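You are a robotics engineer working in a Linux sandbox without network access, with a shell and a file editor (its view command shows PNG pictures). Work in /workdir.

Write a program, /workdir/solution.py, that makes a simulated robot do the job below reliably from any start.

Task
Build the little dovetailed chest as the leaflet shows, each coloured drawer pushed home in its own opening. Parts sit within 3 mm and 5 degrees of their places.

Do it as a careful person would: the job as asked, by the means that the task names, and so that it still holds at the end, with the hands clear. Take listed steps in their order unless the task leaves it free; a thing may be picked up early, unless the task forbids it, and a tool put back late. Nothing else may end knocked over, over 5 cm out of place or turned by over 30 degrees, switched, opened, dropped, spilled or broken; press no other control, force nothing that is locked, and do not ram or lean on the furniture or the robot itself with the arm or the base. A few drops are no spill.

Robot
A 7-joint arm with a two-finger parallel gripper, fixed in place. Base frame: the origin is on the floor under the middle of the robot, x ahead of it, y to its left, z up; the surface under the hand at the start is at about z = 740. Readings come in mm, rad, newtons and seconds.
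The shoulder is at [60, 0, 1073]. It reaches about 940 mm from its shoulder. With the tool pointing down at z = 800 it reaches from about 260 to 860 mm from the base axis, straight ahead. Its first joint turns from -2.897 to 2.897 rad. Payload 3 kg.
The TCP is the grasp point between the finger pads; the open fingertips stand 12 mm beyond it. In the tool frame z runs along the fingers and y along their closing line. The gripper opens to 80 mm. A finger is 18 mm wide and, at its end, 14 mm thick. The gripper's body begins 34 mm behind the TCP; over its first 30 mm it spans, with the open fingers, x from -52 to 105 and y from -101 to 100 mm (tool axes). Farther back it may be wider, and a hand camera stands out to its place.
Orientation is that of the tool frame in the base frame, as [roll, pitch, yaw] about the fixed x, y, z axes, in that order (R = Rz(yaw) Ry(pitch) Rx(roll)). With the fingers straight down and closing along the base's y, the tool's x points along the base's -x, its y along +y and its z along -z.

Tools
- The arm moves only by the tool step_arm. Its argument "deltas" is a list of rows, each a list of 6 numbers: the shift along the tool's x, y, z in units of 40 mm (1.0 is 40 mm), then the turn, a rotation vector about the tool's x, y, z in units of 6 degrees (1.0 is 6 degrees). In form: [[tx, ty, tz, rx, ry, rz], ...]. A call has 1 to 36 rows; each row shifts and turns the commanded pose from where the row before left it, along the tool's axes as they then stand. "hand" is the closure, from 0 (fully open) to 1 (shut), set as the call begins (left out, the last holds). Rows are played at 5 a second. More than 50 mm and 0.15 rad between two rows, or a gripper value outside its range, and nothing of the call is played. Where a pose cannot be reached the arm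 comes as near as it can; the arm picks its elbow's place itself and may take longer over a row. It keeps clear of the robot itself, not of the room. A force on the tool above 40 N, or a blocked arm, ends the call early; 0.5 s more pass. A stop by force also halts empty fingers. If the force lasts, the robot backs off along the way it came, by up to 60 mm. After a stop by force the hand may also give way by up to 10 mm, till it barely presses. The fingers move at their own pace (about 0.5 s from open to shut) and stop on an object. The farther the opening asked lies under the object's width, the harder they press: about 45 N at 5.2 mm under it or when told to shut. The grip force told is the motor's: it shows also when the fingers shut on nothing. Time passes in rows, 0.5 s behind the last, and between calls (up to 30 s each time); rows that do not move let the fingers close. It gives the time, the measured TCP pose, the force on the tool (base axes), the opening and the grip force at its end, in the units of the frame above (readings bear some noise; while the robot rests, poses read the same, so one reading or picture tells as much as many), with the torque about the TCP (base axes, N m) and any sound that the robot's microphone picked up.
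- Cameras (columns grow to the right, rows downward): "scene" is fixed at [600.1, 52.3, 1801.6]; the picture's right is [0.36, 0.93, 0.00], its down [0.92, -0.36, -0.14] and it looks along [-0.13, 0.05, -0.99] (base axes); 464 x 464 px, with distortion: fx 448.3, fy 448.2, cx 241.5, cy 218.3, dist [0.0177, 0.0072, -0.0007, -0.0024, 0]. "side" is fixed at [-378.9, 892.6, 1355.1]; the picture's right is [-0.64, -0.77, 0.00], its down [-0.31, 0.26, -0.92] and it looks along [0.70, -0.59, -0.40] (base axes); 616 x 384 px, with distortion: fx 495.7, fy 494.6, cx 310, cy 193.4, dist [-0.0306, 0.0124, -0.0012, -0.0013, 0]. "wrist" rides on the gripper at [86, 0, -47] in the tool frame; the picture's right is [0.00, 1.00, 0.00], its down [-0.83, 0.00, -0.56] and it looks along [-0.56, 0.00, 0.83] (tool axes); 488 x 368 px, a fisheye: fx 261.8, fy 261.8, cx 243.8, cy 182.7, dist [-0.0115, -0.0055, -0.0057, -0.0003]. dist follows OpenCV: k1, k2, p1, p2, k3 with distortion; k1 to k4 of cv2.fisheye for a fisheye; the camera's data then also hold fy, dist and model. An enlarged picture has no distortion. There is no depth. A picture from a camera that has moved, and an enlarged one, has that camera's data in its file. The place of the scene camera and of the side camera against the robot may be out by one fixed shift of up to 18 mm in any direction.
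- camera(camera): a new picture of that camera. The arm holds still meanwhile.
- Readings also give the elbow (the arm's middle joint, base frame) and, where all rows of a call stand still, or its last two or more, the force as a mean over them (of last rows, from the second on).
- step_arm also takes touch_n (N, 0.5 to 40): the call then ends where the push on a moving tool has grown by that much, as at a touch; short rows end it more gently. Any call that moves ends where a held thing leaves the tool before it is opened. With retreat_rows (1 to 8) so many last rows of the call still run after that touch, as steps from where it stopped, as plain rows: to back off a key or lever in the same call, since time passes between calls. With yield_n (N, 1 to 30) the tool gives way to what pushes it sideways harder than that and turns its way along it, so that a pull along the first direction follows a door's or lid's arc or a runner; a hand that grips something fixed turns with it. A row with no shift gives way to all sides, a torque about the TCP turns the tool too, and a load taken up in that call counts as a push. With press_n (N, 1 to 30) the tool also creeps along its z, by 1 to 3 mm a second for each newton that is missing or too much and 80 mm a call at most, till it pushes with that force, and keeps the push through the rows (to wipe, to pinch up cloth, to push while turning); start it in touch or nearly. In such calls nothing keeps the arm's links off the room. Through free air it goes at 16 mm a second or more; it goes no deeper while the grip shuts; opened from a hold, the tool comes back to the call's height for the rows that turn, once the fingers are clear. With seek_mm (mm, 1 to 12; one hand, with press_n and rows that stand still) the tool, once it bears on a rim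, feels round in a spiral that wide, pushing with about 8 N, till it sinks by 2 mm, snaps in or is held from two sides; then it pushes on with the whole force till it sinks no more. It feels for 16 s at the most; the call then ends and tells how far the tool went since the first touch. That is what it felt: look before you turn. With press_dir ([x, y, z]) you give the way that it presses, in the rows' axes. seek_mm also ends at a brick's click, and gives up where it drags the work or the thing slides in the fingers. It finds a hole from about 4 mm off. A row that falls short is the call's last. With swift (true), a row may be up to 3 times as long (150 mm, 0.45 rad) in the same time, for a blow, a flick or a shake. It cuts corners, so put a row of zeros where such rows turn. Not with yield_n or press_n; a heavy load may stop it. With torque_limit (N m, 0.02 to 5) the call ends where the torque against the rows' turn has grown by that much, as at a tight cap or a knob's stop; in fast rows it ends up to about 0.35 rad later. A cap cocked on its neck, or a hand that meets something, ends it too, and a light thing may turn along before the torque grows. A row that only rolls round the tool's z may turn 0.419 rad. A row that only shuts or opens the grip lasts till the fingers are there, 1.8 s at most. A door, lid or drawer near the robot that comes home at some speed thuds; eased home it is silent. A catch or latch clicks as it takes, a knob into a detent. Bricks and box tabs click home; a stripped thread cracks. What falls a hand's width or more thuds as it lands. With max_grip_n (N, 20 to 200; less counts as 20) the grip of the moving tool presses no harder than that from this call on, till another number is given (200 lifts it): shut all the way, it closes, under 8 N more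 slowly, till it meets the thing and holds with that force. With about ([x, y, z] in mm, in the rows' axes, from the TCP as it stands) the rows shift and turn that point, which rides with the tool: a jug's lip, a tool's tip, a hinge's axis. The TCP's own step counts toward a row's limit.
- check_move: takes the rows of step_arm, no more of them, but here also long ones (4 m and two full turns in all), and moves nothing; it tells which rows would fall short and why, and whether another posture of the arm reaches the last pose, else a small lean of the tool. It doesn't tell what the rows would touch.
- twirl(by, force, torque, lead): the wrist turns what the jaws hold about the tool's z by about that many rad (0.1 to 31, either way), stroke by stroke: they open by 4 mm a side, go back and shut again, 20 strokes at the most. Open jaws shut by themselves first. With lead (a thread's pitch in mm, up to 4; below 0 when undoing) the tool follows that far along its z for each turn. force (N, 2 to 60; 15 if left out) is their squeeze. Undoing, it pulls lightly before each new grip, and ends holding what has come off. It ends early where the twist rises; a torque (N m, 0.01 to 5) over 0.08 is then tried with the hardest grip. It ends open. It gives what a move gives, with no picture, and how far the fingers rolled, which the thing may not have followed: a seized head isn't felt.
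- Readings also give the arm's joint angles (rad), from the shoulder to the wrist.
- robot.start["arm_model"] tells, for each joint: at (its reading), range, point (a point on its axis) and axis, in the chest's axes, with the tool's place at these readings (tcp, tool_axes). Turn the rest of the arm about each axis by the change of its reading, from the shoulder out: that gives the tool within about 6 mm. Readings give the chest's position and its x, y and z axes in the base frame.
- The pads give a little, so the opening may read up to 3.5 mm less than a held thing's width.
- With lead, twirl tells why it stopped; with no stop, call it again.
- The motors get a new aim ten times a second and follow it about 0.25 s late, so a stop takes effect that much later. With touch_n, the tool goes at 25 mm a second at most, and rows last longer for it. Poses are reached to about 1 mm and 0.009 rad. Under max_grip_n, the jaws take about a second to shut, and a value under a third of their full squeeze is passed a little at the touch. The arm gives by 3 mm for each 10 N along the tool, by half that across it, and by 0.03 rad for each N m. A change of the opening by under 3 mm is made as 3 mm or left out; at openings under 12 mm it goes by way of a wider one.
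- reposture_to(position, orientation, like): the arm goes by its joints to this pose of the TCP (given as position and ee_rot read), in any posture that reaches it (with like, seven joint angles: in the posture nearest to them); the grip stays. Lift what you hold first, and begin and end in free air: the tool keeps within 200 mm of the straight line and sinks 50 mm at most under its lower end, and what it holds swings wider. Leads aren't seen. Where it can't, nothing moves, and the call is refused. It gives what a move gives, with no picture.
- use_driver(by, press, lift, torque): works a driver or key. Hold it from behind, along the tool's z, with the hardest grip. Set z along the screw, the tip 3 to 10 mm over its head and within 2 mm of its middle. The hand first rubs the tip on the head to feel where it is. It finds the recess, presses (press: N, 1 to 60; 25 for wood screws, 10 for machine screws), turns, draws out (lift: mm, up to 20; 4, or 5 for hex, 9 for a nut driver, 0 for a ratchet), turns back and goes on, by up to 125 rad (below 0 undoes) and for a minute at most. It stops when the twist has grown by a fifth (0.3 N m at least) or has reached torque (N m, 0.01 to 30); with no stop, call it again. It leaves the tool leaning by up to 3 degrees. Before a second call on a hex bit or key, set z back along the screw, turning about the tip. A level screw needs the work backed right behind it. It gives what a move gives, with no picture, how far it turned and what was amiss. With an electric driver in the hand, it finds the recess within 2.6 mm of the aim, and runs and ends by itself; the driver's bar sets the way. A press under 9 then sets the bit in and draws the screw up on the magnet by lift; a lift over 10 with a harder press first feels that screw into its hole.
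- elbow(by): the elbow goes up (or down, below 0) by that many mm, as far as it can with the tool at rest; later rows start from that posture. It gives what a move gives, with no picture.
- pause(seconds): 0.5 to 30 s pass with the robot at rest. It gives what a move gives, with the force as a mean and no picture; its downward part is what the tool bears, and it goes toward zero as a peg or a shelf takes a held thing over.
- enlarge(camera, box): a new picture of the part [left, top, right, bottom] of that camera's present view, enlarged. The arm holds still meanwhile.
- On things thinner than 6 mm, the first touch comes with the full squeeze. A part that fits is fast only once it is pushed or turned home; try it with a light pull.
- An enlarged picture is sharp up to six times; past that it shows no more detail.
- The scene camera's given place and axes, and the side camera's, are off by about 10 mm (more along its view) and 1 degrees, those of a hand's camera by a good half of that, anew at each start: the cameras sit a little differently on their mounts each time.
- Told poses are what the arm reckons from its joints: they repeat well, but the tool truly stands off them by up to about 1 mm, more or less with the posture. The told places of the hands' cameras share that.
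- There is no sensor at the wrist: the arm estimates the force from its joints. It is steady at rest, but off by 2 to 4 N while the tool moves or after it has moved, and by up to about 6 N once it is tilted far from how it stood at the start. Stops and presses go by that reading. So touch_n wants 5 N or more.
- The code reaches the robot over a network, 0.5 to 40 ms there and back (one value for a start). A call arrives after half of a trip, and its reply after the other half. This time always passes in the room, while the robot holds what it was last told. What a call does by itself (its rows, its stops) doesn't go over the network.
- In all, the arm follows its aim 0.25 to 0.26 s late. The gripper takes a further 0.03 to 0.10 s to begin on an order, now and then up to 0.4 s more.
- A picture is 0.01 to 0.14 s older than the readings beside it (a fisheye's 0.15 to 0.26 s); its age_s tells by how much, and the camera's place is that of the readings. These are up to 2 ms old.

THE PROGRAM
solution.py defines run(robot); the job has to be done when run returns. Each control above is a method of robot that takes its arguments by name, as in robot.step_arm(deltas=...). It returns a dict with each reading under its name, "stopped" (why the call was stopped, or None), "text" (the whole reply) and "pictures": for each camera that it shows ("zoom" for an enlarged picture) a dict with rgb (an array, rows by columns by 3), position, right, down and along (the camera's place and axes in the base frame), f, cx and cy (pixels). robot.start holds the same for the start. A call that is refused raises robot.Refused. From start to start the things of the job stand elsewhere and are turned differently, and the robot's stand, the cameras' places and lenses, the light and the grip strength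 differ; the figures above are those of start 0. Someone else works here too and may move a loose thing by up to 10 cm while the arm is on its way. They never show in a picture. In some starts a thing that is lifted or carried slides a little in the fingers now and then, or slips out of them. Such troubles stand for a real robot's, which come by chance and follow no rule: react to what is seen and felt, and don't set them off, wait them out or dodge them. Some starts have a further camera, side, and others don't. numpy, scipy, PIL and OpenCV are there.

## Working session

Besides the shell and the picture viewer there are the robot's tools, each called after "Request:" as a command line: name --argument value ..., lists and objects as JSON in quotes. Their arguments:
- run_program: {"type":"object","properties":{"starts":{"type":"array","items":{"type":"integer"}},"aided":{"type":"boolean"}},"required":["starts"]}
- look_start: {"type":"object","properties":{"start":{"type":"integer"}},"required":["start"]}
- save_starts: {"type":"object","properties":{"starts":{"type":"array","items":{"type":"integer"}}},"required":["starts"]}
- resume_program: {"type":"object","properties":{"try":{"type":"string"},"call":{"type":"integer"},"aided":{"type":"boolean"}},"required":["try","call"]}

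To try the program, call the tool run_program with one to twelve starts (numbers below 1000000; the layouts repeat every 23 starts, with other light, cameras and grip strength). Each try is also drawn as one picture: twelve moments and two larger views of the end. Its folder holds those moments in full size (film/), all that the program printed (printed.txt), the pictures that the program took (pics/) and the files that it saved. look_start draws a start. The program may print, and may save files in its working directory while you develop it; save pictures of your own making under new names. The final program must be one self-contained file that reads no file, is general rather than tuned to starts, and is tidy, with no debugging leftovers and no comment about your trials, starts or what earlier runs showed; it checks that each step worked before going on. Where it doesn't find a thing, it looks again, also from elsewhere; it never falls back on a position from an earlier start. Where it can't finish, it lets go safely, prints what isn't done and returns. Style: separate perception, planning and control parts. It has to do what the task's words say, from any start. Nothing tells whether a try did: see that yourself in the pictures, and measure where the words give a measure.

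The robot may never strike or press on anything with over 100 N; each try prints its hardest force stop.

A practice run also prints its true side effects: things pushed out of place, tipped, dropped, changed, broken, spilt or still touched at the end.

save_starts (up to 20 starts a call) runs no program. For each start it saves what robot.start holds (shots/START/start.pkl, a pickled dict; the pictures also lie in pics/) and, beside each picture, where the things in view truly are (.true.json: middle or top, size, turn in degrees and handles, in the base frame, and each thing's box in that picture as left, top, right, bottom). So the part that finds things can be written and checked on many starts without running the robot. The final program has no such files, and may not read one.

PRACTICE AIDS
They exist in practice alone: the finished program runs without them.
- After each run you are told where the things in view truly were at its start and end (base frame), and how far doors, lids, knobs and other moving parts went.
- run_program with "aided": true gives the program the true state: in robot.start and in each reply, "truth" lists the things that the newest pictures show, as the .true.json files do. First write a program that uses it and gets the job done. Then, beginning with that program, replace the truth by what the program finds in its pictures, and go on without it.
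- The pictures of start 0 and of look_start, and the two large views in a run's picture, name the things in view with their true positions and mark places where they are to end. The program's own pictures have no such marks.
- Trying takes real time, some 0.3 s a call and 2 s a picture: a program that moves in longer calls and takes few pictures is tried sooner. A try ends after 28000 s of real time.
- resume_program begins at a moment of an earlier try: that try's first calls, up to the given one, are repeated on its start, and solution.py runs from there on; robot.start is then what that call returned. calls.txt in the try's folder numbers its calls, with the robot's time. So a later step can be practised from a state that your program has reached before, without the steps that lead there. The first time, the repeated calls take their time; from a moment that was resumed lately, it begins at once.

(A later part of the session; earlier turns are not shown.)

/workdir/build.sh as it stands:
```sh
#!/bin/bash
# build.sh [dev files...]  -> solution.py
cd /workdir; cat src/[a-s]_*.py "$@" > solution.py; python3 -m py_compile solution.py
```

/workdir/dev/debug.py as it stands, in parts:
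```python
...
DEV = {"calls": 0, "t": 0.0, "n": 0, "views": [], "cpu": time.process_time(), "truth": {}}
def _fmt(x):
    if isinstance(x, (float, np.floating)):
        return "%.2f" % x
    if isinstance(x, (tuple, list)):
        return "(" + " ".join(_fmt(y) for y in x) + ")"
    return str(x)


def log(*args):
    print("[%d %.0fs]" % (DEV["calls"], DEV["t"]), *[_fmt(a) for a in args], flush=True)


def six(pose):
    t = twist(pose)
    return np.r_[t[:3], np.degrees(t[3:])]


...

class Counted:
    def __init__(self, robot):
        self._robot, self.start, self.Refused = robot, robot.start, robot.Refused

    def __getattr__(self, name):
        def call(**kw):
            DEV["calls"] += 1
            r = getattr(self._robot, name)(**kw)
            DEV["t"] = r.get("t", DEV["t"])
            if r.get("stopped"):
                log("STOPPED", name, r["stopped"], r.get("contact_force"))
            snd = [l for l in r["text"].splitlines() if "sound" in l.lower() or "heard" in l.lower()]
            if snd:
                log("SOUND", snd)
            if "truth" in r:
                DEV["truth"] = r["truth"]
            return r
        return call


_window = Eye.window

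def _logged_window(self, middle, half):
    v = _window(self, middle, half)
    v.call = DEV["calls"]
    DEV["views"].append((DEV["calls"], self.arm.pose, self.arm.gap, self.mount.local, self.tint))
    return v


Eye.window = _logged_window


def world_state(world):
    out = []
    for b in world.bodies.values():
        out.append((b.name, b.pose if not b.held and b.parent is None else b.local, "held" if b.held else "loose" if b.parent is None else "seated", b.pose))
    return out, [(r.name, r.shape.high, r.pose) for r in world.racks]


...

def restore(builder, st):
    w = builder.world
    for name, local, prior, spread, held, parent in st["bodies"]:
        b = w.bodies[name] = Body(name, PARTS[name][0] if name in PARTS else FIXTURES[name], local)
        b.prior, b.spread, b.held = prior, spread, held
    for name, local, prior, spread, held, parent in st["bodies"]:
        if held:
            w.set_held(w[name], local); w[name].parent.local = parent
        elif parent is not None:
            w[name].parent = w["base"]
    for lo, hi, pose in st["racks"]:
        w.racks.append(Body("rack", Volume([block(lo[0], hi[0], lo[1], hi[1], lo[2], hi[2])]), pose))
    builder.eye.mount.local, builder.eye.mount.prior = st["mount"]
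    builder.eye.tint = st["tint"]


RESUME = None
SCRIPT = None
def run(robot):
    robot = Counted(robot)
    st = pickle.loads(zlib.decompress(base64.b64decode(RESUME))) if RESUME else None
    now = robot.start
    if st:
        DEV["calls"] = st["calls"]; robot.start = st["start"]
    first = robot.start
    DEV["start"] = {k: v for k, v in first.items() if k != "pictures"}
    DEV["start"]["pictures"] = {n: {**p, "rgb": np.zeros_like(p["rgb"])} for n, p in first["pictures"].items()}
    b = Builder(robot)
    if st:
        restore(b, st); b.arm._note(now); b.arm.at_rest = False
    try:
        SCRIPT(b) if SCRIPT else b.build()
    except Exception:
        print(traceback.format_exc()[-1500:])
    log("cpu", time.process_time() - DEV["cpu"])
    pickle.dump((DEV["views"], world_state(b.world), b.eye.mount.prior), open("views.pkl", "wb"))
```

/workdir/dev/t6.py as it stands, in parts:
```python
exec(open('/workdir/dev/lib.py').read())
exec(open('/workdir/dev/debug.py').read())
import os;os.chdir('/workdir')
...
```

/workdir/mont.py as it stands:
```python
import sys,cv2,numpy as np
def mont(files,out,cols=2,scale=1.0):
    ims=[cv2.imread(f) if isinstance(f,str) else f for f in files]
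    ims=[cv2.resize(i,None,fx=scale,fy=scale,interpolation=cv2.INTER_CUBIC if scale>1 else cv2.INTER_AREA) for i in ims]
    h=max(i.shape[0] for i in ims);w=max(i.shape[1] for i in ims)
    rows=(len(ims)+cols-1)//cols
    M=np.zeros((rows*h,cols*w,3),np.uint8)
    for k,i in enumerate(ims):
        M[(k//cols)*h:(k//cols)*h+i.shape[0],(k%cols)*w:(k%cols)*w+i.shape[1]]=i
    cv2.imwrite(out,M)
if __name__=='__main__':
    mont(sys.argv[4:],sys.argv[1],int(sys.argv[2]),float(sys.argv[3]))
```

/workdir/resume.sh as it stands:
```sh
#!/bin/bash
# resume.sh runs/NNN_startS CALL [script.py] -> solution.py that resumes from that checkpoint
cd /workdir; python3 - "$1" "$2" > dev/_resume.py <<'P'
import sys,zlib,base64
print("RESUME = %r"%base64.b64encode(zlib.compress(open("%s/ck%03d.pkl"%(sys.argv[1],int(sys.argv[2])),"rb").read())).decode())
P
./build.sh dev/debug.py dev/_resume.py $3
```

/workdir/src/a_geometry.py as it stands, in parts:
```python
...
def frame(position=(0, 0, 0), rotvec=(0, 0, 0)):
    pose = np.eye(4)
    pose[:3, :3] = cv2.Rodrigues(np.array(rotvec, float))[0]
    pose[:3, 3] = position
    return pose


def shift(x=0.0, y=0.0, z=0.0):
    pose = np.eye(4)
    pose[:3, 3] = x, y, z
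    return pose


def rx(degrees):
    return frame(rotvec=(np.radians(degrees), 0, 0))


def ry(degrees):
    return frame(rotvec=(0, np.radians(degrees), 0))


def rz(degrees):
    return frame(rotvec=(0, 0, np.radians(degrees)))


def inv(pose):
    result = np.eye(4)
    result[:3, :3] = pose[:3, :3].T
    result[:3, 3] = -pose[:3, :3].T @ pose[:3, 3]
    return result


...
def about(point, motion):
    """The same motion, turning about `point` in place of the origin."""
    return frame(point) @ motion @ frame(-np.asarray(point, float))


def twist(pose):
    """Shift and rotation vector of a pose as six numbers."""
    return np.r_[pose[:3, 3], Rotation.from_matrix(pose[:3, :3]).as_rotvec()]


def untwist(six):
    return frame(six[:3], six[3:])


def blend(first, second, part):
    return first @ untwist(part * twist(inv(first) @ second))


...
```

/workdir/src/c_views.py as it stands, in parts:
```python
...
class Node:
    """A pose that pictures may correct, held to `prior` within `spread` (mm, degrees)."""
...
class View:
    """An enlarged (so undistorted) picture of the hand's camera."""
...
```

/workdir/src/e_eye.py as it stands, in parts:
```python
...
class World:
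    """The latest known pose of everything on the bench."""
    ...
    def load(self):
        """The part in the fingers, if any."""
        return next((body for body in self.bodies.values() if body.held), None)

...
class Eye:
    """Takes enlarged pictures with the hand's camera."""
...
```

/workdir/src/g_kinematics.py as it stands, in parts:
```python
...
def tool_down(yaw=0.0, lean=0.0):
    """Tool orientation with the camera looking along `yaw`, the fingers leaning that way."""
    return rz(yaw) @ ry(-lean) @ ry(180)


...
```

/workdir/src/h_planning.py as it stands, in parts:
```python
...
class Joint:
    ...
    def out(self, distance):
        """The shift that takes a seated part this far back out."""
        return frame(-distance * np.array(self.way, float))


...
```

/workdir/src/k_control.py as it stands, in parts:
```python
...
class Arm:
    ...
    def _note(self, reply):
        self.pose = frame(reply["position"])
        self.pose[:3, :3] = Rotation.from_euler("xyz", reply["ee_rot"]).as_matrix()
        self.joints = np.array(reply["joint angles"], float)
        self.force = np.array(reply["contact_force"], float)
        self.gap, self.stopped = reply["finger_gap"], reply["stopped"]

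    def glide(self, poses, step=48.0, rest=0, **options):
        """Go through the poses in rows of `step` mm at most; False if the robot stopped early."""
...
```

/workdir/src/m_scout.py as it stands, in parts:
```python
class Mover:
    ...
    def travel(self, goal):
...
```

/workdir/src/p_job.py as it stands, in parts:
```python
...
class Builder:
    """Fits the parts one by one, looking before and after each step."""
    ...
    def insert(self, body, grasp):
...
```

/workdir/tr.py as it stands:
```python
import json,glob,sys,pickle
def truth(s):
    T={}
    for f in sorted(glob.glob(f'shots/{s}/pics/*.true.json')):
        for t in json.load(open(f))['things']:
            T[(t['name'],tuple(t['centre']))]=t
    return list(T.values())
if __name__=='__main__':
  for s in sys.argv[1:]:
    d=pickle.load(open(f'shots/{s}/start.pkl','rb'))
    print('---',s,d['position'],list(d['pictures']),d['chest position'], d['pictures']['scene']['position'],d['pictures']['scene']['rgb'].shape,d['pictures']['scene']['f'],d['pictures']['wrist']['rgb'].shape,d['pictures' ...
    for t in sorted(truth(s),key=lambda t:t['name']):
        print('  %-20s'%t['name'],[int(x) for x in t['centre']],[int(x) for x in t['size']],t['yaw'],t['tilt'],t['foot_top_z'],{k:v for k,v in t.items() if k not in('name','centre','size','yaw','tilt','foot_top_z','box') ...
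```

View /workdir/v/a.png

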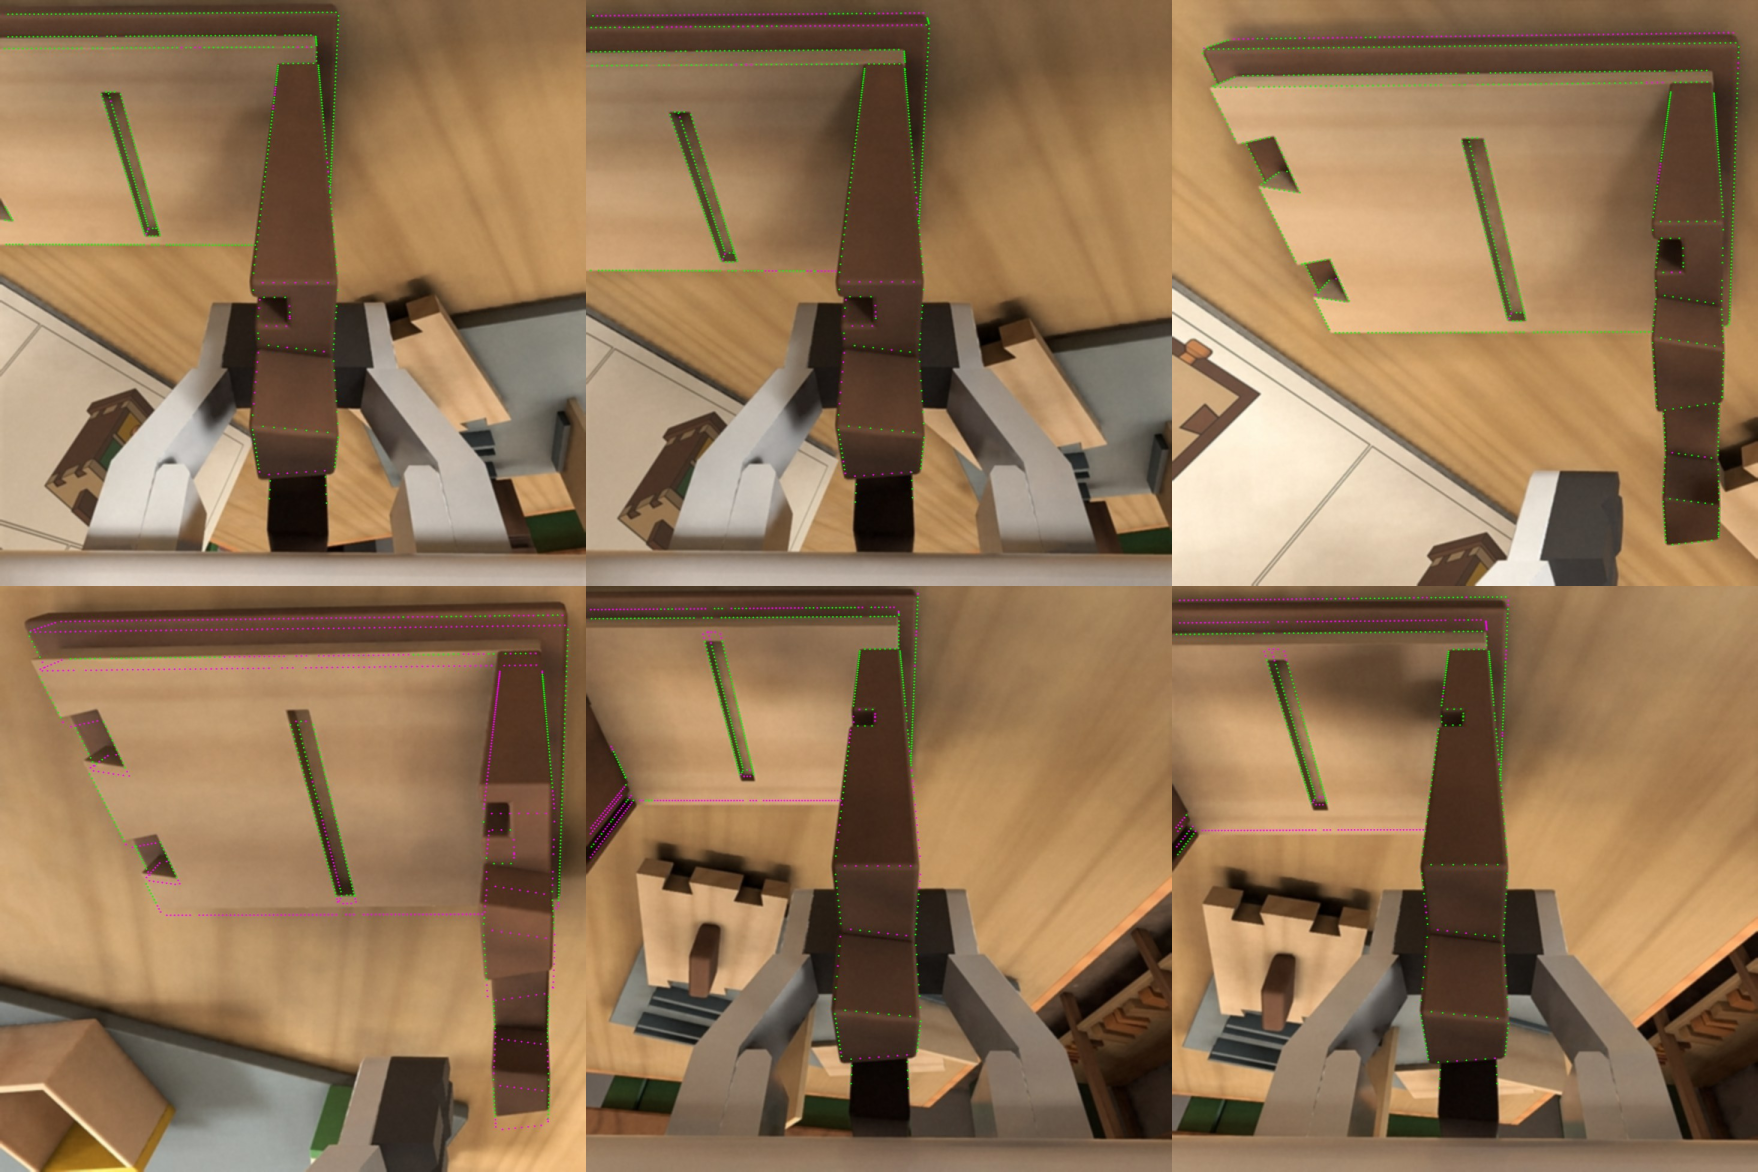

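```bash
cd /workdir/runs/015_start0 && ls pics | sed -n 30,50p | tr '\n' ' '; python3 - <<'E'
import cv2,sys
sys.path.insert(0,'/workdir')
from mont import mont
ims=[]
for n,(x,y) in ((55,(200,0)),(59,(200,0)),(62,(385,20))):
    im=cv2.imread('pics/%03d_zoom.png'%n);print(im.shape)
    ims.append(cv2.resize(im[y:y+80,x:x+100],None,fx=5,fy=5,interpolation=cv2.INTER_CUBIC))
for n,(x,y) in ((55,(200,0)),(59,(200,0)),(62,(385,20))):
    import glob
    im=cv2.imread(glob.glob('o%03d*'%n)[0]);ims.append(cv2.resize(im[2*y:2*y+160,2*x:2*x+200],None,fx=2.5,fy=2.5,interpolation=cv2.INTER_CUBIC))
mont(ims,'/workdir/v/a.png',3)
E
```

```text
031_zoom.png 033_zoom.json 033_zoom.png 036_zoom.json 036_zoom.png 038_zoom.json 038_zoom.png 042_zoom.json 042_zoom.png 050_zoom.json 050_zoom.png 060_zoom.json 060_zoom.png 067_zoom.json 067_zoom.png 069_zoom.json 069_zoom.png 071_zoom.json 071_zoom.png 075_zoom.json 075_zoom.png [ WARN:0@0.007] global loadsave.cpp:275 findDecoder imread_('pics/055_zoom.png'): can't open/read file: check file path/integrity
Traceback (most recent call last):
  File "<stdin>", line 6, in <module>
AttributeError: 'NoneType' object has no attribute 'shape'
```

View /workdir/v/a.png

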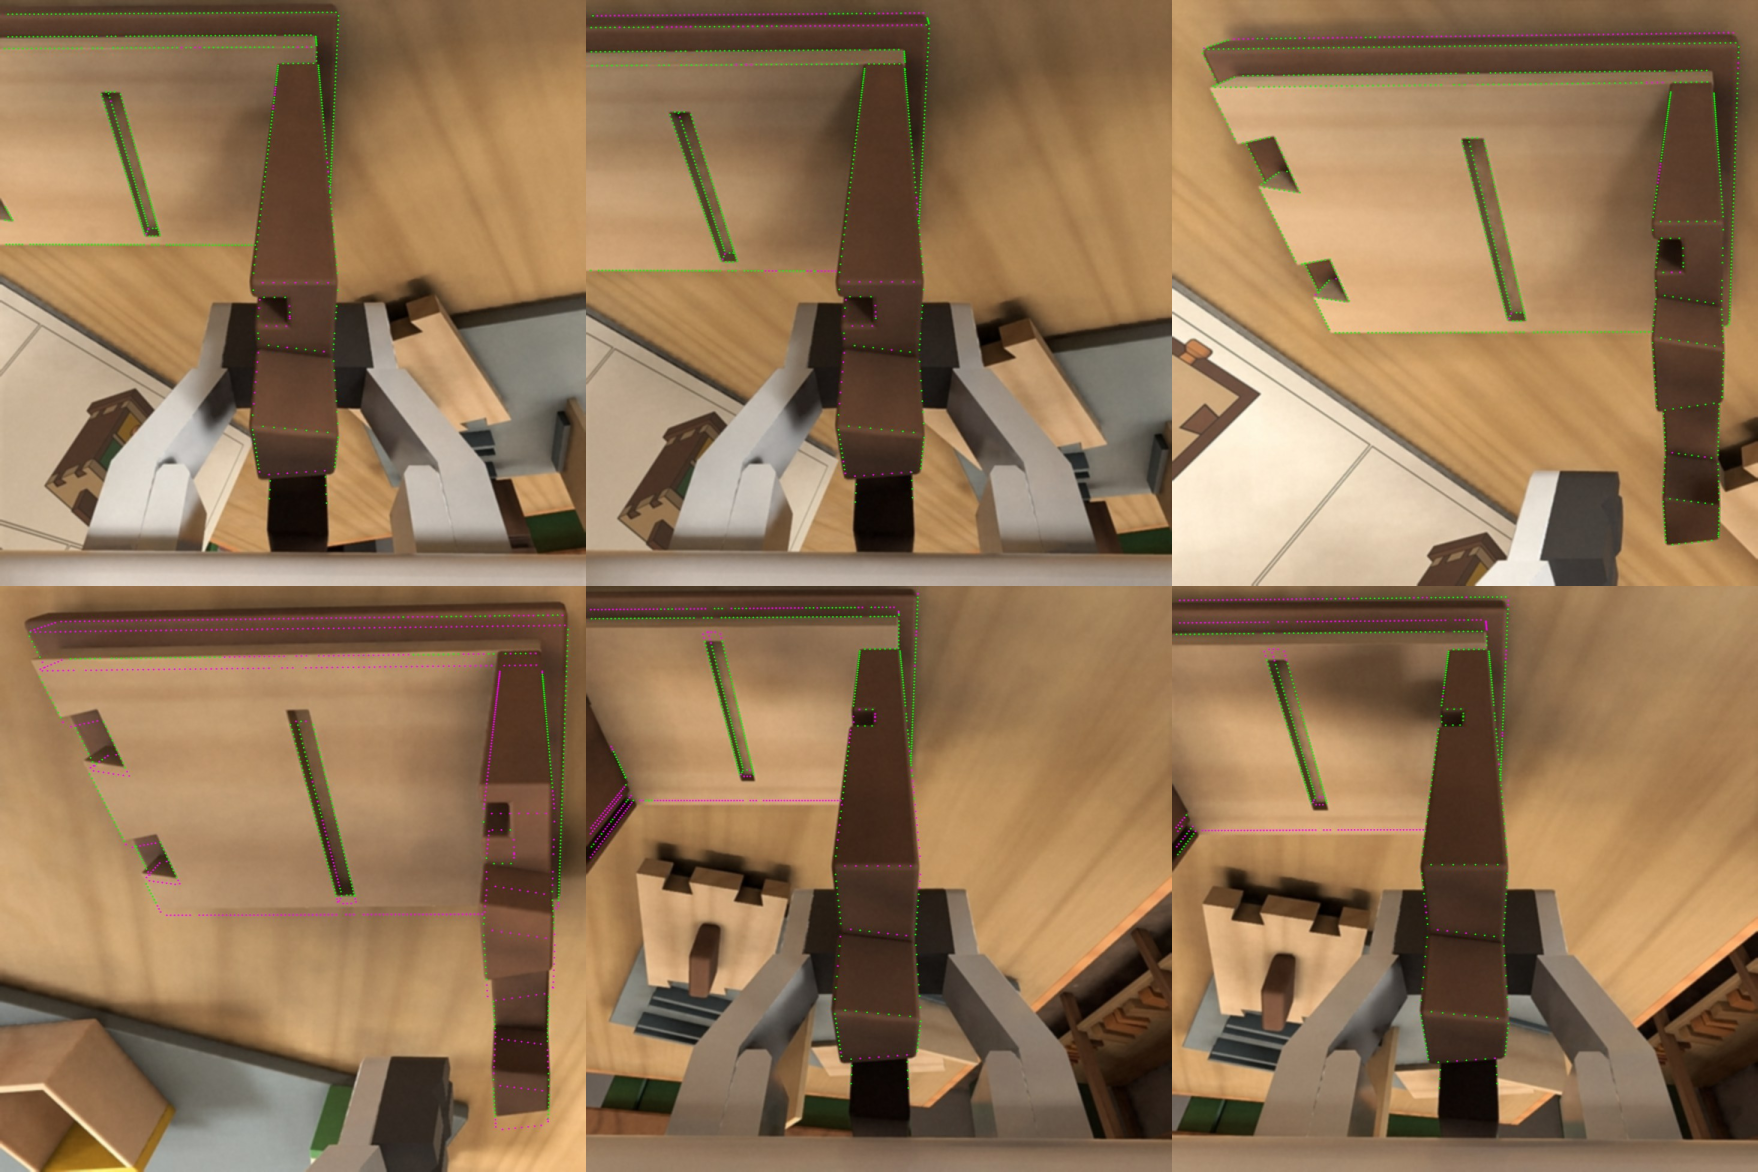

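```bash
cd /workdir && python3 - <<'E'
p='/workdir/dev/debug.py';s=open(p).read()
s=s.replace('''    print("[%d %.0fs]" % (DEV["calls"], DEV["t"]), *[_fmt(a) for a in args], flush=True)
''','''    with open("log.txt", "a") as f:
        print("[%d %.0fs]" % (DEV["calls"], DEV["t"]), *[_fmt(a) for a in args], file=f)
''')
a=s.index("def _logged_window");b=s.index("Eye.window = _logged_window")
s=s[:a]+'''def _logged_window(self, middle, half):
    v = _window(self, middle, half)
    v.call = DEV["calls"]
    z = DEV["zoom"]
    if DEV.get("builder"):
        st = snapshot(DEV["builder"]); del st["start"]
        st.update(tool=self.arm.pose, gap=self.arm.gap, png=cv2.imencode(".png", z["rgb"][..., ::-1])[1], lens={k: z[k] for k in ("f", "cx", "cy")})
        pickle.dump(st, open("v%03d.pkl" % v.call, "wb"))
    return v


'''+s[b:]
s=s.replace('''            if "truth" in r:''','''            if name == "enlarge":
                DEV["zoom"] = r["pictures"]["zoom"]
            if "truth" in r:''')
a=s.index("def world_state");b=s.index("def restore")
s=s[:a]+'''def snapshot(builder):
    w = builder.world
    return {"bodies": [(b.name, b.local, b.prior, b.spread, b.held, None if b.parent is None else "base" if not b.held else b.parent.local) for b in w.bodies.values()],
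          "racks": [(r.shape.low, r.shape.high, r.pose) for r in w.racks], "mount": (builder.eye.mount.local, builder.eye.mount.prior), "tint": builder.eye.tint,
          "start": DEV.get("start"), "calls": DEV["calls"]}


def checkpoint(builder):
    log("checkpoint", [b.name for b in builder.world.chest])
    pickle.dump(snapshot(builder), open("ck%03d.pkl" % DEV["calls"], "wb"))


'''+s[b:]
s=s.replace("    b = Builder(robot)\n","    b = DEV[\"builder\"] = Builder(robot)\n")
s=s.replace('''        print(traceback.format_exc()[-1500:])
''','''        log(traceback.format_exc()); print(traceback.format_exc()[-300:])
''')
s=s[:s.index('    pickle.dump((DEV["views"]')]
open(p,'w').write(s)
E
cat >> dev/lib.py <<'E'
_src=open('/workdir/dev/debug.py').read()
exec(_src[:_src.index('class Counted')]+_src[_src.index('def snapshot'):_src.index('RESUME = None')])
def log(*a): print(*[_fmt(x) for x in a])
def show(*a): pass
class Stub: pass
def load_view(run,call):
    st=pickle.load(open(f'/workdir/runs/{run}/v{call:03d}.pkl','rb'));b=Stub();b.world=World();b.eye=Eye.__new__(Eye);b.eye.mount=Node(np.eye(4),(5,5,5,.7,.7,.7));restore(b,st)
    v=View({**st['lens'],'rgb':cv2.imdecode(st['png'],1)[...,::-1]},st['tool'],round(st['gap']),b.eye.mount);v.call=call
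    return v,b.world,b.eye
def calls_of(run): return sorted(int(f.split('/v')[-1][:-4]) for f in glob.glob(f'/workdir/runs/{run}/v[0-9]*.pkl'))
E
cd runs/015_start0; python3 - <<'E'
import cv2,sys,pickle,glob
sys.path.insert(0,'/workdir')
from mont import mont
V=pickle.load(open('views.pkl','rb'))[0];F=sorted(glob.glob('pics/*zoom.png'));M={v[0]:f for v,f in zip(V,F)}
ims=[]
for n,(x,y) in ((55,(200,0)),(59,(200,0)),(62,(385,20))):
    im=cv2.imread(M[n])
    ims.append(cv2.resize(im[y:y+80,x:x+100],None,fx=5,fy=5,interpolation=cv2.INTER_CUBIC))
for n,(x,y) in ((55,(200,0)),(59,(200,0)),(62,(385,20))):
    im=cv2.imread(glob.glob('o%03d*'%n)[0]);ims.append(cv2.resize(im[2*y:2*y+160,2*x:2*x+200],None,fx=2.5,fy=2.5,interpolation=cv2.INTER_CUBIC))
mont(ims,'/workdir/v/c.png',3)
E
```

```text
(no output)
```

View /workdir/v/c.png

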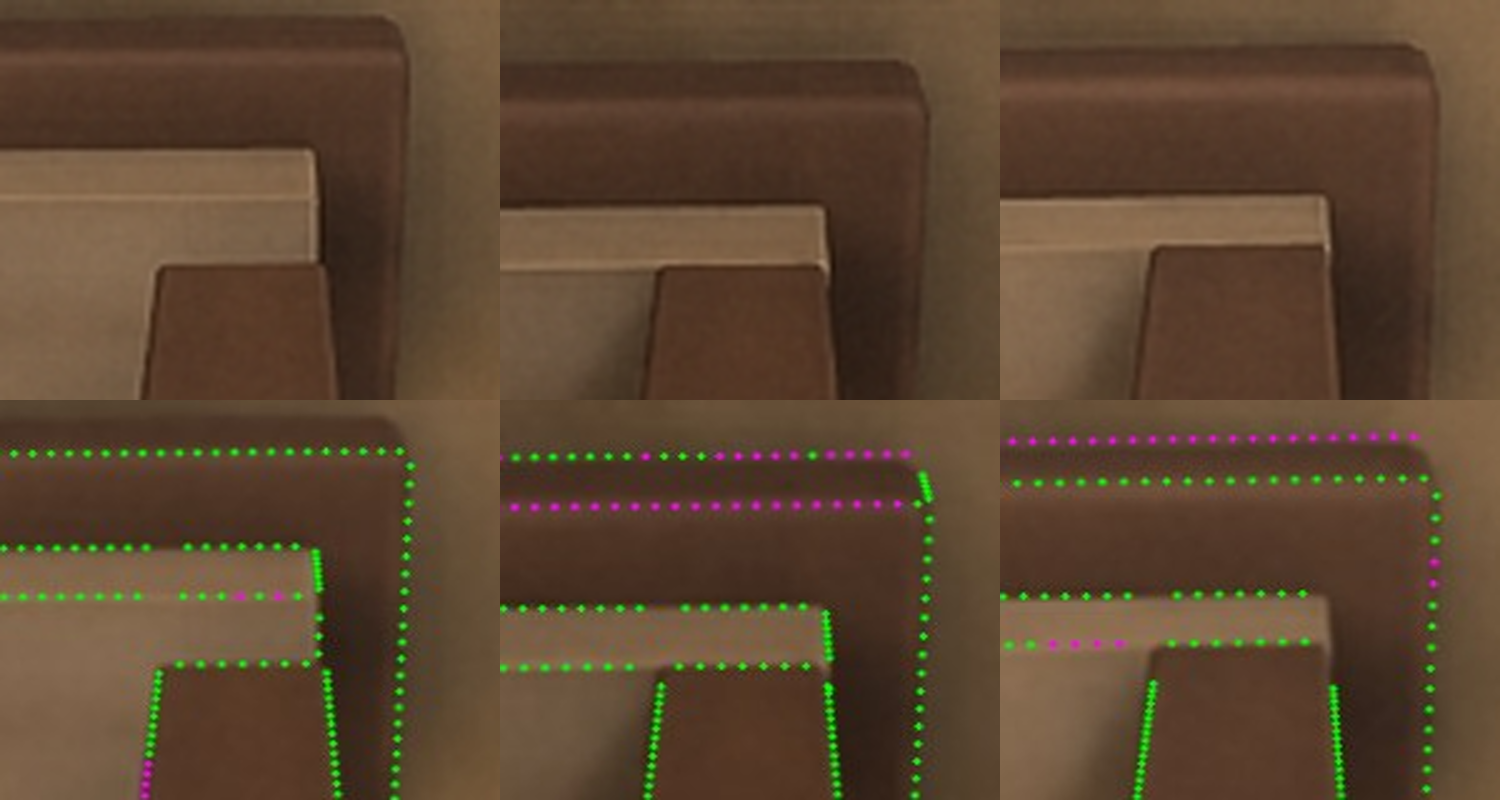

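```bash
cd /workdir && cat > dev/s_fine.py <<'E'


def SCRIPT(b):
    arm, w = b.arm, b.world
    base = w["base"].pose
    rnd = np.random.default_rng(0)
    goal = base @ shift(-66, 0, 150) @ tool_down(90)
    b.mover.travel(goal)
    def err(g=goal):
        return six(inv(g) @ arm.pose)
    for name, pre in (("axis", [shift(0, 0, -4), shift(0, 0, -2)]), ("diag2", [shift(2, 2, -4), shift(1, 1, -2)]), ("diag4", [shift(4, 4, -4), shift(2, 2, -2)]),
                      ("rot", [shift(3, 3, -4) @ rx(1) @ ry(1) @ rz(1.5)])):
        log(name)
        for k in range(5):
            arm.glide([goal @ p for p in pre] + [goal], 10)
            log("  same", err(), arm.joints * 1000)
        aim = goal
        for k in range(5):
            aim = aim @ inv(arm.pose) @ goal
            arm.glide([aim @ p for p in pre] + [aim], 10)
            log("  learn", err())
        start = arm.pose
        arm.glide([start @ shift(0, 0, 5.6)], 2.0, rest=2)
        log("  down", err(start))
        arm.glide([start @ shift(0, 0, 15)], 4.0, rest=2)
        log("  down", err(start))
E
./resume.sh runs/015_start0 72 dev/s_fine.py
```

```text
(no output)
```

Request:
resume_program --try "015_start0" --call 72

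```text
start 0: the program ran to its end; ended at 203 s after 49 calls; force stops 0; side effects: none; picture: runs/016_start0/film.png
truly, at the start (base frame, mm): chest base middle [590.0, 64.0, 753.0], turned 150.0 degrees; chest side middle [592.0, 469.0, 803.0], turned 76.0 degrees; chest side middle [576.0, 407.0, 803.0], turned -104.0 degrees; chest back panel middle [491.0, 444.0, 791.0], turned -104.0 degrees; chest divider middle [376.0, 349.0, 772.0], turned -104.0 degrees; chest shelf middle [386.0, 478.0, 772.0], turned 25.0 degrees; chest top middle [564.0, 293.0, 768.0], turned -90.0 degrees; red brad drawer middle [617.0, -244.0, 769.0], turned 167.0 degrees; yellow brad drawer middle [449.0, -117.0, 769.0], turned 22.0 degrees; blue brad drawer middle [463.0, -297.0, 766.0], turned -112.0 degrees; green brad drawer middle [601.0, -120.0, 769.0], turned -175.0 degrees; drawer board middle [499.0, -184.0, 745.0], turned -100.0 degrees; carcase board middle [482.0, 400.0, 751.0], turned -104.0 degrees; chest leaflet middle [827.0, 134.0, 873.0], turned -88.0 degrees
truly, at the end (base frame, mm): chest base middle [560.0, 99.0, 753.0], turned 16.0 degrees; chest side middle [592.0, 469.0, 803.0], turned 76.0 degrees; chest side middle [623.0, 117.0, 806.0], turned 16.0 degrees; chest back panel middle [491.0, 444.0, 791.0], turned -104.0 degrees; chest divider middle [376.0, 349.0, 772.0], turned -104.0 degrees; chest shelf middle [386.0, 478.0, 772.0], turned 25.0 degrees; chest top middle [564.0, 293.0, 768.0], turned -90.0 degrees; red brad drawer middle [617.0, -244.0, 769.0], turned 167.0 degrees; yellow brad drawer middle [449.0, -117.0, 769.0], turned 22.0 degrees; blue brad drawer middle [463.0, -297.0, 766.0], turned -112.0 degrees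; green brad drawer middle [601.0, -120.0, 769.0], turned -175.0 degrees; drawer board middle [499.0, -184.0, 745.0], turned -100.0 degrees; chest leaflet middle [827.0, 134.0, 873.0], turned -88.0 degrees; carcase board middle [482.0, 400.0, 751.0], turned -104.0 degrees
```

```bash
cd /workdir && cut -c1-130 runs/016_start0/log.txt
```

```text
[73 148s] axis
[74 149s]   same [ 0.26  0.07 -0.36  0.09  0.27 -0.19] [  363.   -14.  -194.  2590.    -5.   560. -1682.]
[75 150s]   same [-0.06 -0.23  0.34  0.09  0.27 -0.19] [  363.   -10.  -192.  2588.    -3.   560. -1681.]
[76 151s]   same [ 0.02  0.21  0.44 -0.14 -0.25  0.21] [  361.   -10.  -194.  2587.    12.   564. -1689.]
[77 152s]   same [ 0.05  0.11  0.04 -0.14 -0.25  0.21] [  361.   -12.  -192.  2587.    12.   565. -1689.]
[78 154s]   same [ 0.1  -0.08 -0.16  0.26  0.04 -0.25] [  361.   -14.  -192.  2592.     3.   555. -1689.]
[79 155s]   learn [ 0.01 -0.11  0.04 -0.44  0.15  0.21]
[80 156s]   learn [-0.48  0.48 -0.06  0.26  0.04  0.21]
[81 157s]   learn [ 0.23 -0.88  0.04 -0.14 -0.25 -0.3 ]
[82 158s]   learn [ 0.34  0.93  0.93 -0.14 -0.25  0.21]
[83 159s]   learn [-0.63 -0.09 -1.16  0.49  0.27  0.21]
[84 161s]   down [ 0.58 -0.49  5.71  0.06 -0.    0.  ]
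[85 162s]   down [ 0.01  0.5  14.79  0.06 -0.    0.  ]
[85 162s] diag2
[86 163s]   same [-0.16 -0.26  0.64  0.09 -0.08 -0.25] [  354.   -10.  -185.  2588.     7.   559. -1693.]
[87 164s]   same [ 0.1  -0.08 -0.56 -0.2   0.38  0.1 ] [  354.   -14.  -183.  2587.    -9.   567. -1672.]
[88 166s]   same [-0.03 -0.33  0.14  0.09 -0.02  0.21] [  354.   -12.  -183.  2588.     7.   559. -1684.]
[89 167s]   same [-0.22  0.66 -0.16 -0.33 -0.3  -0.3 ] [  353.   -12.  -183.  2587.    14.   571. -1700.]
[90 168s]   same [ 0.06 -0.3   0.44  0.15  0.04  0.21] [  353.   -10.  -183.  2588.     5.   557. -1684.]
[91 169s]   learn [-0.44  0.7  -0.56  0.14  0.04 -0.25]
[92 170s]   learn [ 0.31 -0.44  0.04 -0.55  0.04 -0.36]
[93 171s]   learn [ 0.45 -0.19  0.34  0.38 -0.3   0.5 ]
[94 172s]   learn [-0.45  0.38 -0.96  0.09  0.15  0.04]
[95 173s]   learn [ 0.4   0.01  1.64 -0.61  0.15  0.04]
[96 175s]   down [-0.22 -0.31  5.4   0.    0.    0.  ]
[97 176s]   down [-0.14 -0.25 14.6   0.    0.    0.  ]
[97 176s] diag4
[98 178s]   same [ 0.17  0.04  0.24  0.09  0.15 -0.08] [  346.   -12.  -176.  2590.     2.   559. -1686.]
[99 179s]   same [ 0.24  0.17 -0.06  0.09  0.15 -0.08] [  346.   -14.  -176.  2590.     2.   559. -1686.]
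[100 180s]   same [-0.31 -0.1   0.34 -0.03 -0.3  -0.07] [  344.   -10.  -175.  2588.    17.   562. -1698.]
[101 181s]   same [ 0.    0.62  0.14 -0.03 -0.3  -0.07] [  344.   -14.  -175.  2590.    16.   562. -1698.]
[102 182s]   same [-0.22 -0.07 -0.76  0.09  0.38 -0.08] [  344.   -16.  -173.  2590.    -7.   560. -1677.]
[103 184s]   learn [ 0.48 -0.28  1.94 -0.02 -0.36  0.44]
[104 185s]   learn [-0.33  0.31 -1.86 -0.03 -0.31 -0.48]
[105 186s]   learn [ 0.39  0.    0.64 -0.03  0.38  0.04]
[106 187s]   learn [-0.64  0.33 -0.06 -0.32  0.1  -0.08]
[107 188s]   learn [ 0.86 -0.17  0.24  0.66 -0.41  0.44]
[108 190s]   down [-0.19 -0.09  5.8   0.    0.    0.  ]
[109 191s]   down [ 0.14  0.02 15.3   0.    0.    0.  ]
[109 191s] rot
[110 192s]   same [-0.59  0.13 -0.76 -0.03  0.04 -0.19] [  340.   -14.  -169.  2588.     2.   564. -1686.]
[111 193s]   same [ 0.49  0.03  0.64 -0.14 -0.02  0.04] [  339.   -10.  -169.  2587.     5.   564. -1688.]
[112 194s]   same [-0.46 -0.66 -0.06 -0.14 -0.02  0.15] [  339.   -10.  -169.  2585.     7.   564. -1684.]
[113 195s]   same [ 0.66  0.5  -0.17 -0.03 -0.02 -0.3 ] [  339.   -14.  -169.  2588.     7.   564. -1695.]
[114 196s]   same [-0.63 -0.08  0.04  0.15  0.1   0.32] [  339.   -12.  -168.  2590.     5.   557. -1681.]
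[115 197s]   learn [ 0.69  0.4   0.23 -0.14 -0.25 -0.48]
[116 198s]   learn [ 0.22 -0.15 -0.76  0.15  0.44  0.21]
[117 199s]   learn [-0.07 -0.55  0.94 -0.14 -0.53 -0.19]
[118 200s]   learn [-0.27  0.85 -0.46 -0.02  0.04  0.33]
[119 200s]   learn [ 0.4  -0.41 -0.06 -0.32  0.44 -0.36]
[120 202s]   down [ 0.08  0.02  5.6   0.   -0.06 -0.  ]
[121 203s]   down [ 0.2  -0.16 15.8   0.   -0.06 -0.  ]
[121 203s] cpu 0.28
```

```bash
cd /workdir && cat > dev/s_fine.py <<'E'


def SCRIPT(b):
    arm, w = b.arm, b.world
    base = w["base"].pose
    rnd = np.random.default_rng(0)
    goal = base @ shift(-66, 0, 150) @ tool_down(90)
    b.mover.travel(goal)
    C = [arm.pose]
    def go(poses, rest=0):
        rows = []
        for p in poses:
            s = twist(inv(C[0]) @ p); rows.append([*(s[:3] / 40), *(np.degrees(s[3:]) / 6)]); C[0] = p
        arm._note(b.arm.robot.step_arm(deltas=rows + [[0.0] * 6] * rest))
        return six(inv(poses[-1]) @ arm.pose)
    for name, pre, rest in (("ax3", [shift(0, 0, -3)], 0), ("ax3 rest", [shift(0, 0, -3)], 2), ("rot+ax3", [shift(0, 0, -3) @ rz(1.5), ], 0), ("rot then ax3", [shift(0, 0, -6) @ rz(1.5), shift(0, 0, -3)], 0),
                            ("rot3 then ax", [shift(0, 0, -6) @ rz(3), shift(0, 0, -3)], 2)):
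        log(name)
        for k in range(6):
            aim = goal @ frame(rnd.normal(size=3) * 0.5, rnd.normal(size=3) * 0.004)
            log("  ", go([aim @ p for p in pre] + [aim], rest))
        log("  down", go([aim @ shift(0, 0, 2.8), aim @ shift(0, 0, 5.6)], 2))
        log("  down", go([aim @ shift(0, 0, z) for z in (9, 13, 17)], 2))
        go([goal])
E
./resume.sh runs/015_start0 72 dev/s_fine.py
```

```text
(no output)
```

Request:
resume_program --try "015_start0" --call 72

```text
start 0: the program ran to its end; ended at 200 s after 46 calls; force stops 0; side effects: none; picture: runs/017_start0/film.png
truly, at the start (base frame, mm): chest base middle [590.0, 64.0, 753.0], turned 150.0 degrees; chest side middle [592.0, 469.0, 803.0], turned 76.0 degrees; chest side middle [576.0, 407.0, 803.0], turned -104.0 degrees; chest back panel middle [491.0, 444.0, 791.0], turned -104.0 degrees; chest divider middle [376.0, 349.0, 772.0], turned -104.0 degrees; chest shelf middle [386.0, 478.0, 772.0], turned 25.0 degrees; chest top middle [564.0, 293.0, 768.0], turned -90.0 degrees; red brad drawer middle [617.0, -244.0, 769.0], turned 167.0 degrees; yellow brad drawer middle [449.0, -117.0, 769.0], turned 22.0 degrees; blue brad drawer middle [463.0, -297.0, 766.0], turned -112.0 degrees; green brad drawer middle [601.0, -120.0, 769.0], turned -175.0 degrees; drawer board middle [499.0, -184.0, 745.0], turned -100.0 degrees; carcase board middle [482.0, 400.0, 751.0], turned -104.0 degrees; chest leaflet middle [827.0, 134.0, 873.0], turned -88.0 degrees
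truly, at the end (base frame, mm): chest base middle [560.0, 99.0, 753.0], turned 16.0 degrees; chest side middle [592.0, 469.0, 803.0], turned 76.0 degrees; chest side middle [623.0, 117.0, 806.0], turned 16.0 degrees; chest back panel middle [491.0, 444.0, 791.0], turned -104.0 degrees; chest divider middle [376.0, 349.0, 772.0], turned -104.0 degrees; chest shelf middle [386.0, 478.0, 772.0], turned 25.0 degrees; chest top middle [564.0, 293.0, 768.0], turned -90.0 degrees; red brad drawer middle [617.0, -244.0, 769.0], turned 167.0 degrees; yellow brad drawer middle [449.0, -117.0, 769.0], turned 22.0 degrees; blue brad drawer middle [463.0, -297.0, 766.0], turned -112.0 degrees; green brad drawer middle [601.0, -120.0, 769.0], turned -175.0 degrees; drawer board middle [499.0, -184.0, 745.0], turned -100.0 degrees; chest leaflet middle [827.0, 134.0, 873.0], turned -88.0 degrees; carcase board middle [482.0, 400.0, 751.0], turned -104.0 degrees
```

```bash
cd /workdir && cut -c1-130 runs/017_start0/log.txt
```

```text
[73 148s] ax3
[74 149s]    [-0.73 -0.24 -0.18  0.18 -0.12 -0.1 ]
[75 150s]    [-0.33  0.13  0.19  0.49 -0.1  -0.03]
[76 151s]    [-0.85  0.14  0.37  0.37 -0.12  0.05]
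[77 152s]    [-0.27 -0.03  0.1  -0.11 -0.09 -0.1 ]
[78 152s]    [-0.54  0.54  0.31  0.41 -0.14 -0.07]
[79 153s]    [-0.25  0.09  0.02  0.08 -0.3  -0.1 ]
[80 155s]   down [-0.15  0.25  0.52  0.08 -0.3  -0.1 ]
[81 156s]   down [ 0.03 -0.16  0.12  0.08 -0.3  -0.1 ]
[82 157s] ax3 rest
[83 158s]    [-0.45  0.15  0.05  0.09 -0.36  0.16]
[84 160s]    [-0.17  0.68  0.1   0.45 -0.06  0.1 ]
[85 161s]    [-0.38  0.32 -0.15  0.25 -0.02 -0.11]
[86 162s]    [ 0.19  0.18 -0.48  0.1  -0.15  0.19]
[87 164s]    [-0.27  0.75 -0.03  0.09 -0.09  0.1 ]
[88 165s]    [-0.34  0.2  -0.28  0.48 -0.03 -0.12]
[89 166s]   down [-0.36  0.36  0.42  0.48 -0.03 -0.12]
[90 168s]   down [-0.59  0.54  0.32  0.36 -0.03 -0.12]
[91 168s] rot+ax3
[92 169s]    [-0.71  0.25  0.53  0.16  0.13  0.17]
[93 170s]    [-1.08  0.04  0.05  0.41 -0.33  0.18]
[94 171s]    [-0.47 -0.53  0.26 -0.03 -0.24  0.34]
[95 172s]    [-0.37  0.2   0.55  0.26 -0.19  0.2 ]
[96 173s]    [-0.13  0.37  0.61  0.41 -0.25  0.21]
[97 174s]    [-0.4  -0.02 -0.09  0.16 -0.14  0.18]
[98 175s]   down [-0.22  0.22  0.21  0.16 -0.14  0.18]
[99 177s]   down [ 0.04 -0.06  0.2   0.16 -0.14  0.18]
[100 177s] rot then ax3
[101 178s]    [-0.12  0.06  0.33  0.24  0.    0.16]
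[102 180s]    [-0.25 -0.01  0.63 -0.02 -0.21  0.17]
[103 181s]    [-0.73 -0.43  0.3   0.19 -0.33  0.1 ]
[104 182s]    [-0.69  0.29  0.03  0.21 -0.12 -0.14]
[105 183s]    [-0.37 -0.09  0.44  0.14 -0.33  0.29]
[106 184s]    [-0.64  0.21  0.27  0.28  0.01 -0.05]
[107 185s]   down [-0.65  0.33 -0.03  0.28  0.01 -0.05]
[108 187s]   down [-0.58  0.31  0.57  0.28  0.01 -0.05]
[109 188s] rot3 then ax
[110 189s]    [-0.21  0.26  0.19  0.06 -0.06  0.37]
[111 191s]    [ 0.06  0.13 -0.34  0.15 -0.24  0.15]
[112 192s]    [-0.33  0.2  -0.27 -0.06 -0.13 -0.12]
[113 194s]    [-0.34 -0.38 -0.17  0.1  -0.27  0.21]
[114 195s]    [-0.34  0.3   0.2   0.13 -0.34 -0.05]
[115 197s]    [-0.06  0.55 -0.23  0.26 -0.09  0.21]
[116 198s]   down [-0.63  0.31  0.38  0.26 -0.09  0.21]
[117 199s]   down [-0.51  0.08 -0.22  0.26 -0.2   0.21]
[118 200s] cpu 0.19
```

```bash
cd /workdir && python3 - <<'E'
import pickle,numpy as np
from scipy.spatial.transform import Rotation as R
np.set_printoptions(precision=3,suppress=True,linewidth=150)
V=pickle.load(open('runs/015_start0/views.pkl','rb'))[0]
for v in V[13:45]:
    P=v[1];print(v[0],P[:3,3].round(1),R.from_matrix(P[:3,:3]).as_euler('xyz'))
E
```

```text
29 [593.4 411.8 908.7] [-3.14   0.001  0.463]
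31 [585.6 391.9 908.6] [ 3.14  -0.004 -0.935]
34 [576.6 407.3 873.3] [-3.138  0.002 -0.241]
40 [532.2  96.3 868. ] [-3.141  0.002 -2.091]
49 [532.   95.9 847.5] [-3.138  0.002 -2.098]
55 [531.8  96.3 847. ] [-3.138  0.002 -2.098]
57 [532.   96.2 842.1] [-3.138  0.002 -2.098]
59 [532.1  96.  832. ] [-3.138  0.002 -2.098]
62 [531.7  96.1 877. ] [-3.138  0.002 -2.098]
65 [533.1  96.4 876.9] [ 3.135  0.009 -2.089]
72 [623.9 112.5 876.9] [3.14  0.014 1.84 ]
74 [577.  462.3 908.1] [-3.136 -0.002 -2.683]
76 [584.5 482.7 908.7] [ 3.138 -0.006  2.205]
79 [592.2 467.3 873.5] [3.138 0.    2.906]
85 [497.8  74.9 869.4] [-3.138  0.002 -1.29 ]
94 [497.   75.6 848.1] [ 3.14   0.007 -1.288]
96 [497.3  76.1 843.4] [ 3.141  0.    -1.29 ]
106 [497.6  76.3 845.6] [-3.138 -0.004 -1.288]
115 [496.8  76.3 846.3] [ 3.138  0.002 -1.288]
124 [498.   75.9 846.4] [-3.14   0.009 -1.288]
133 [497.8  76.6 846.1] [ 3.136  0.002 -1.297]
135 [498.1  76.7 843.5] [ 3.136  0.002 -1.297]
145 [496.4  76.9 846.7] [-3.135  0.003 -1.29 ]
147 [496.3  77.  843.5] [-3.136  0.002 -1.29 ]
157 [496.2  76.  847.9] [-3.14   0.005 -1.288]
166 [496.2  76.3 846.6] [-3.137 -0.002 -1.295]
169 [496.5  76.3 846.4] [ 3.14   0.003 -1.286]
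178 [496.2  76.5 847. ] [ 3.14   0.004 -1.286]
180 [496.7  76.8 843.5] [ 3.138  0.004 -1.288]
190 [496.5  75.2 846.1] [-3.14   0.007 -1.293]
199 [497.6  76.  846.8] [ 3.138  0.002 -1.286]
208 [497.5  77.  846.1] [-3.14   0.004 -1.288]
```

```bash
cd /workdir && cat > dev/s_fine.py <<'E'


def SCRIPT(b):
    arm = b.arm
    rnd = np.random.default_rng(0)
    C = [arm.pose]; out = [(arm.pose, arm.pose, arm.joints)]
    def go(poses, rest=0):
        rows = []
        for p in poses:
            s = twist(inv(C[0]) @ p); rows.append([*(s[:3] / 40), *(np.degrees(s[3:]) / 6)]); C[0] = p
        arm._note(b.arm.robot.step_arm(deltas=rows + [[0.0] * 6] * rest))
        out.append((poses[-1], arm.pose, arm.joints))
    p0 = arm.pose
    goal = shift(500, 100, 1000) @ tool_down(70, 18)
    go([blend(p0, goal, k / 12) for k in range(1, 13)], 2)
    for axis in range(6):
        for k in range(1, 15):
            d = np.zeros(6); d[axis] = k * (0.2 if axis < 3 else np.radians(0.1))
            go([about(goal[:3, 3], untwist(d)) @ goal])
        go([goal])
    for k in range(40):
        go([goal @ frame(rnd.normal(size=3) * 1.5, rnd.normal(size=3) * 0.01)])
    pickle.dump(out, open("fine.pkl", "wb"))
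E
./build.sh dev/debug.py dev/s_fine.py
```

```text
(no output)
```

Request:
run_program --starts '[0]'

```text
start 0: the program ran to its end; ended at 96 s after 131 calls; force stops 0; side effects: none; picture: runs/018_start0/film.png
truly, at the start (base frame, mm): chest base middle [590.0, 64.0, 753.0], turned 150.0 degrees; chest side middle [592.0, 469.0, 803.0], turned 76.0 degrees; chest side middle [576.0, 407.0, 803.0], turned -104.0 degrees; chest back panel middle [491.0, 444.0, 791.0], turned -104.0 degrees; chest divider middle [376.0, 349.0, 772.0], turned -104.0 degrees; chest shelf middle [386.0, 478.0, 772.0], turned 25.0 degrees; chest top middle [564.0, 293.0, 768.0], turned -90.0 degrees; red brad drawer middle [617.0, -244.0, 769.0], turned 167.0 degrees; yellow brad drawer middle [449.0, -117.0, 769.0], turned 22.0 degrees; blue brad drawer middle [463.0, -297.0, 766.0], turned -112.0 degrees; green brad drawer middle [601.0, -120.0, 769.0], turned -175.0 degrees; drawer board middle [499.0, -184.0, 745.0], turned -100.0 degrees; carcase board middle [482.0, 400.0, 751.0], turned -104.0 degrees; chest leaflet middle [827.0, 134.0, 873.0], turned -88.0 degrees
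truly, at the end (base frame, mm): chest base middle [590.0, 64.0, 753.0], turned 150.0 degrees; chest side middle [592.0, 469.0, 803.0], turned 76.0 degrees; chest side middle [576.0, 407.0, 803.0], turned -104.0 degrees; chest back panel middle [491.0, 444.0, 791.0], turned -104.0 degrees; chest divider middle [376.0, 349.0, 772.0], turned -104.0 degrees; chest shelf middle [386.0, 478.0, 772.0], turned 25.0 degrees; chest top middle [564.0, 293.0, 768.0], turned -90.0 degrees; red brad drawer middle [617.0, -244.0, 769.0], turned 167.0 degrees; yellow brad drawer middle [449.0, -117.0, 769.0], turned 22.0 degrees; blue brad drawer middle [463.0, -297.0, 766.0], turned -112.0 degrees; green brad drawer middle [601.0, -120.0, 769.0], turned -175.0 degrees; chest leaflet middle [827.0, 134.0, 873.0], turned -88.0 degrees; drawer board middle [499.0, -184.0, 745.0], turned -100.0 degrees; carcase board middle [482.0, 400.0, 751.0], turned -104.0 degrees
```

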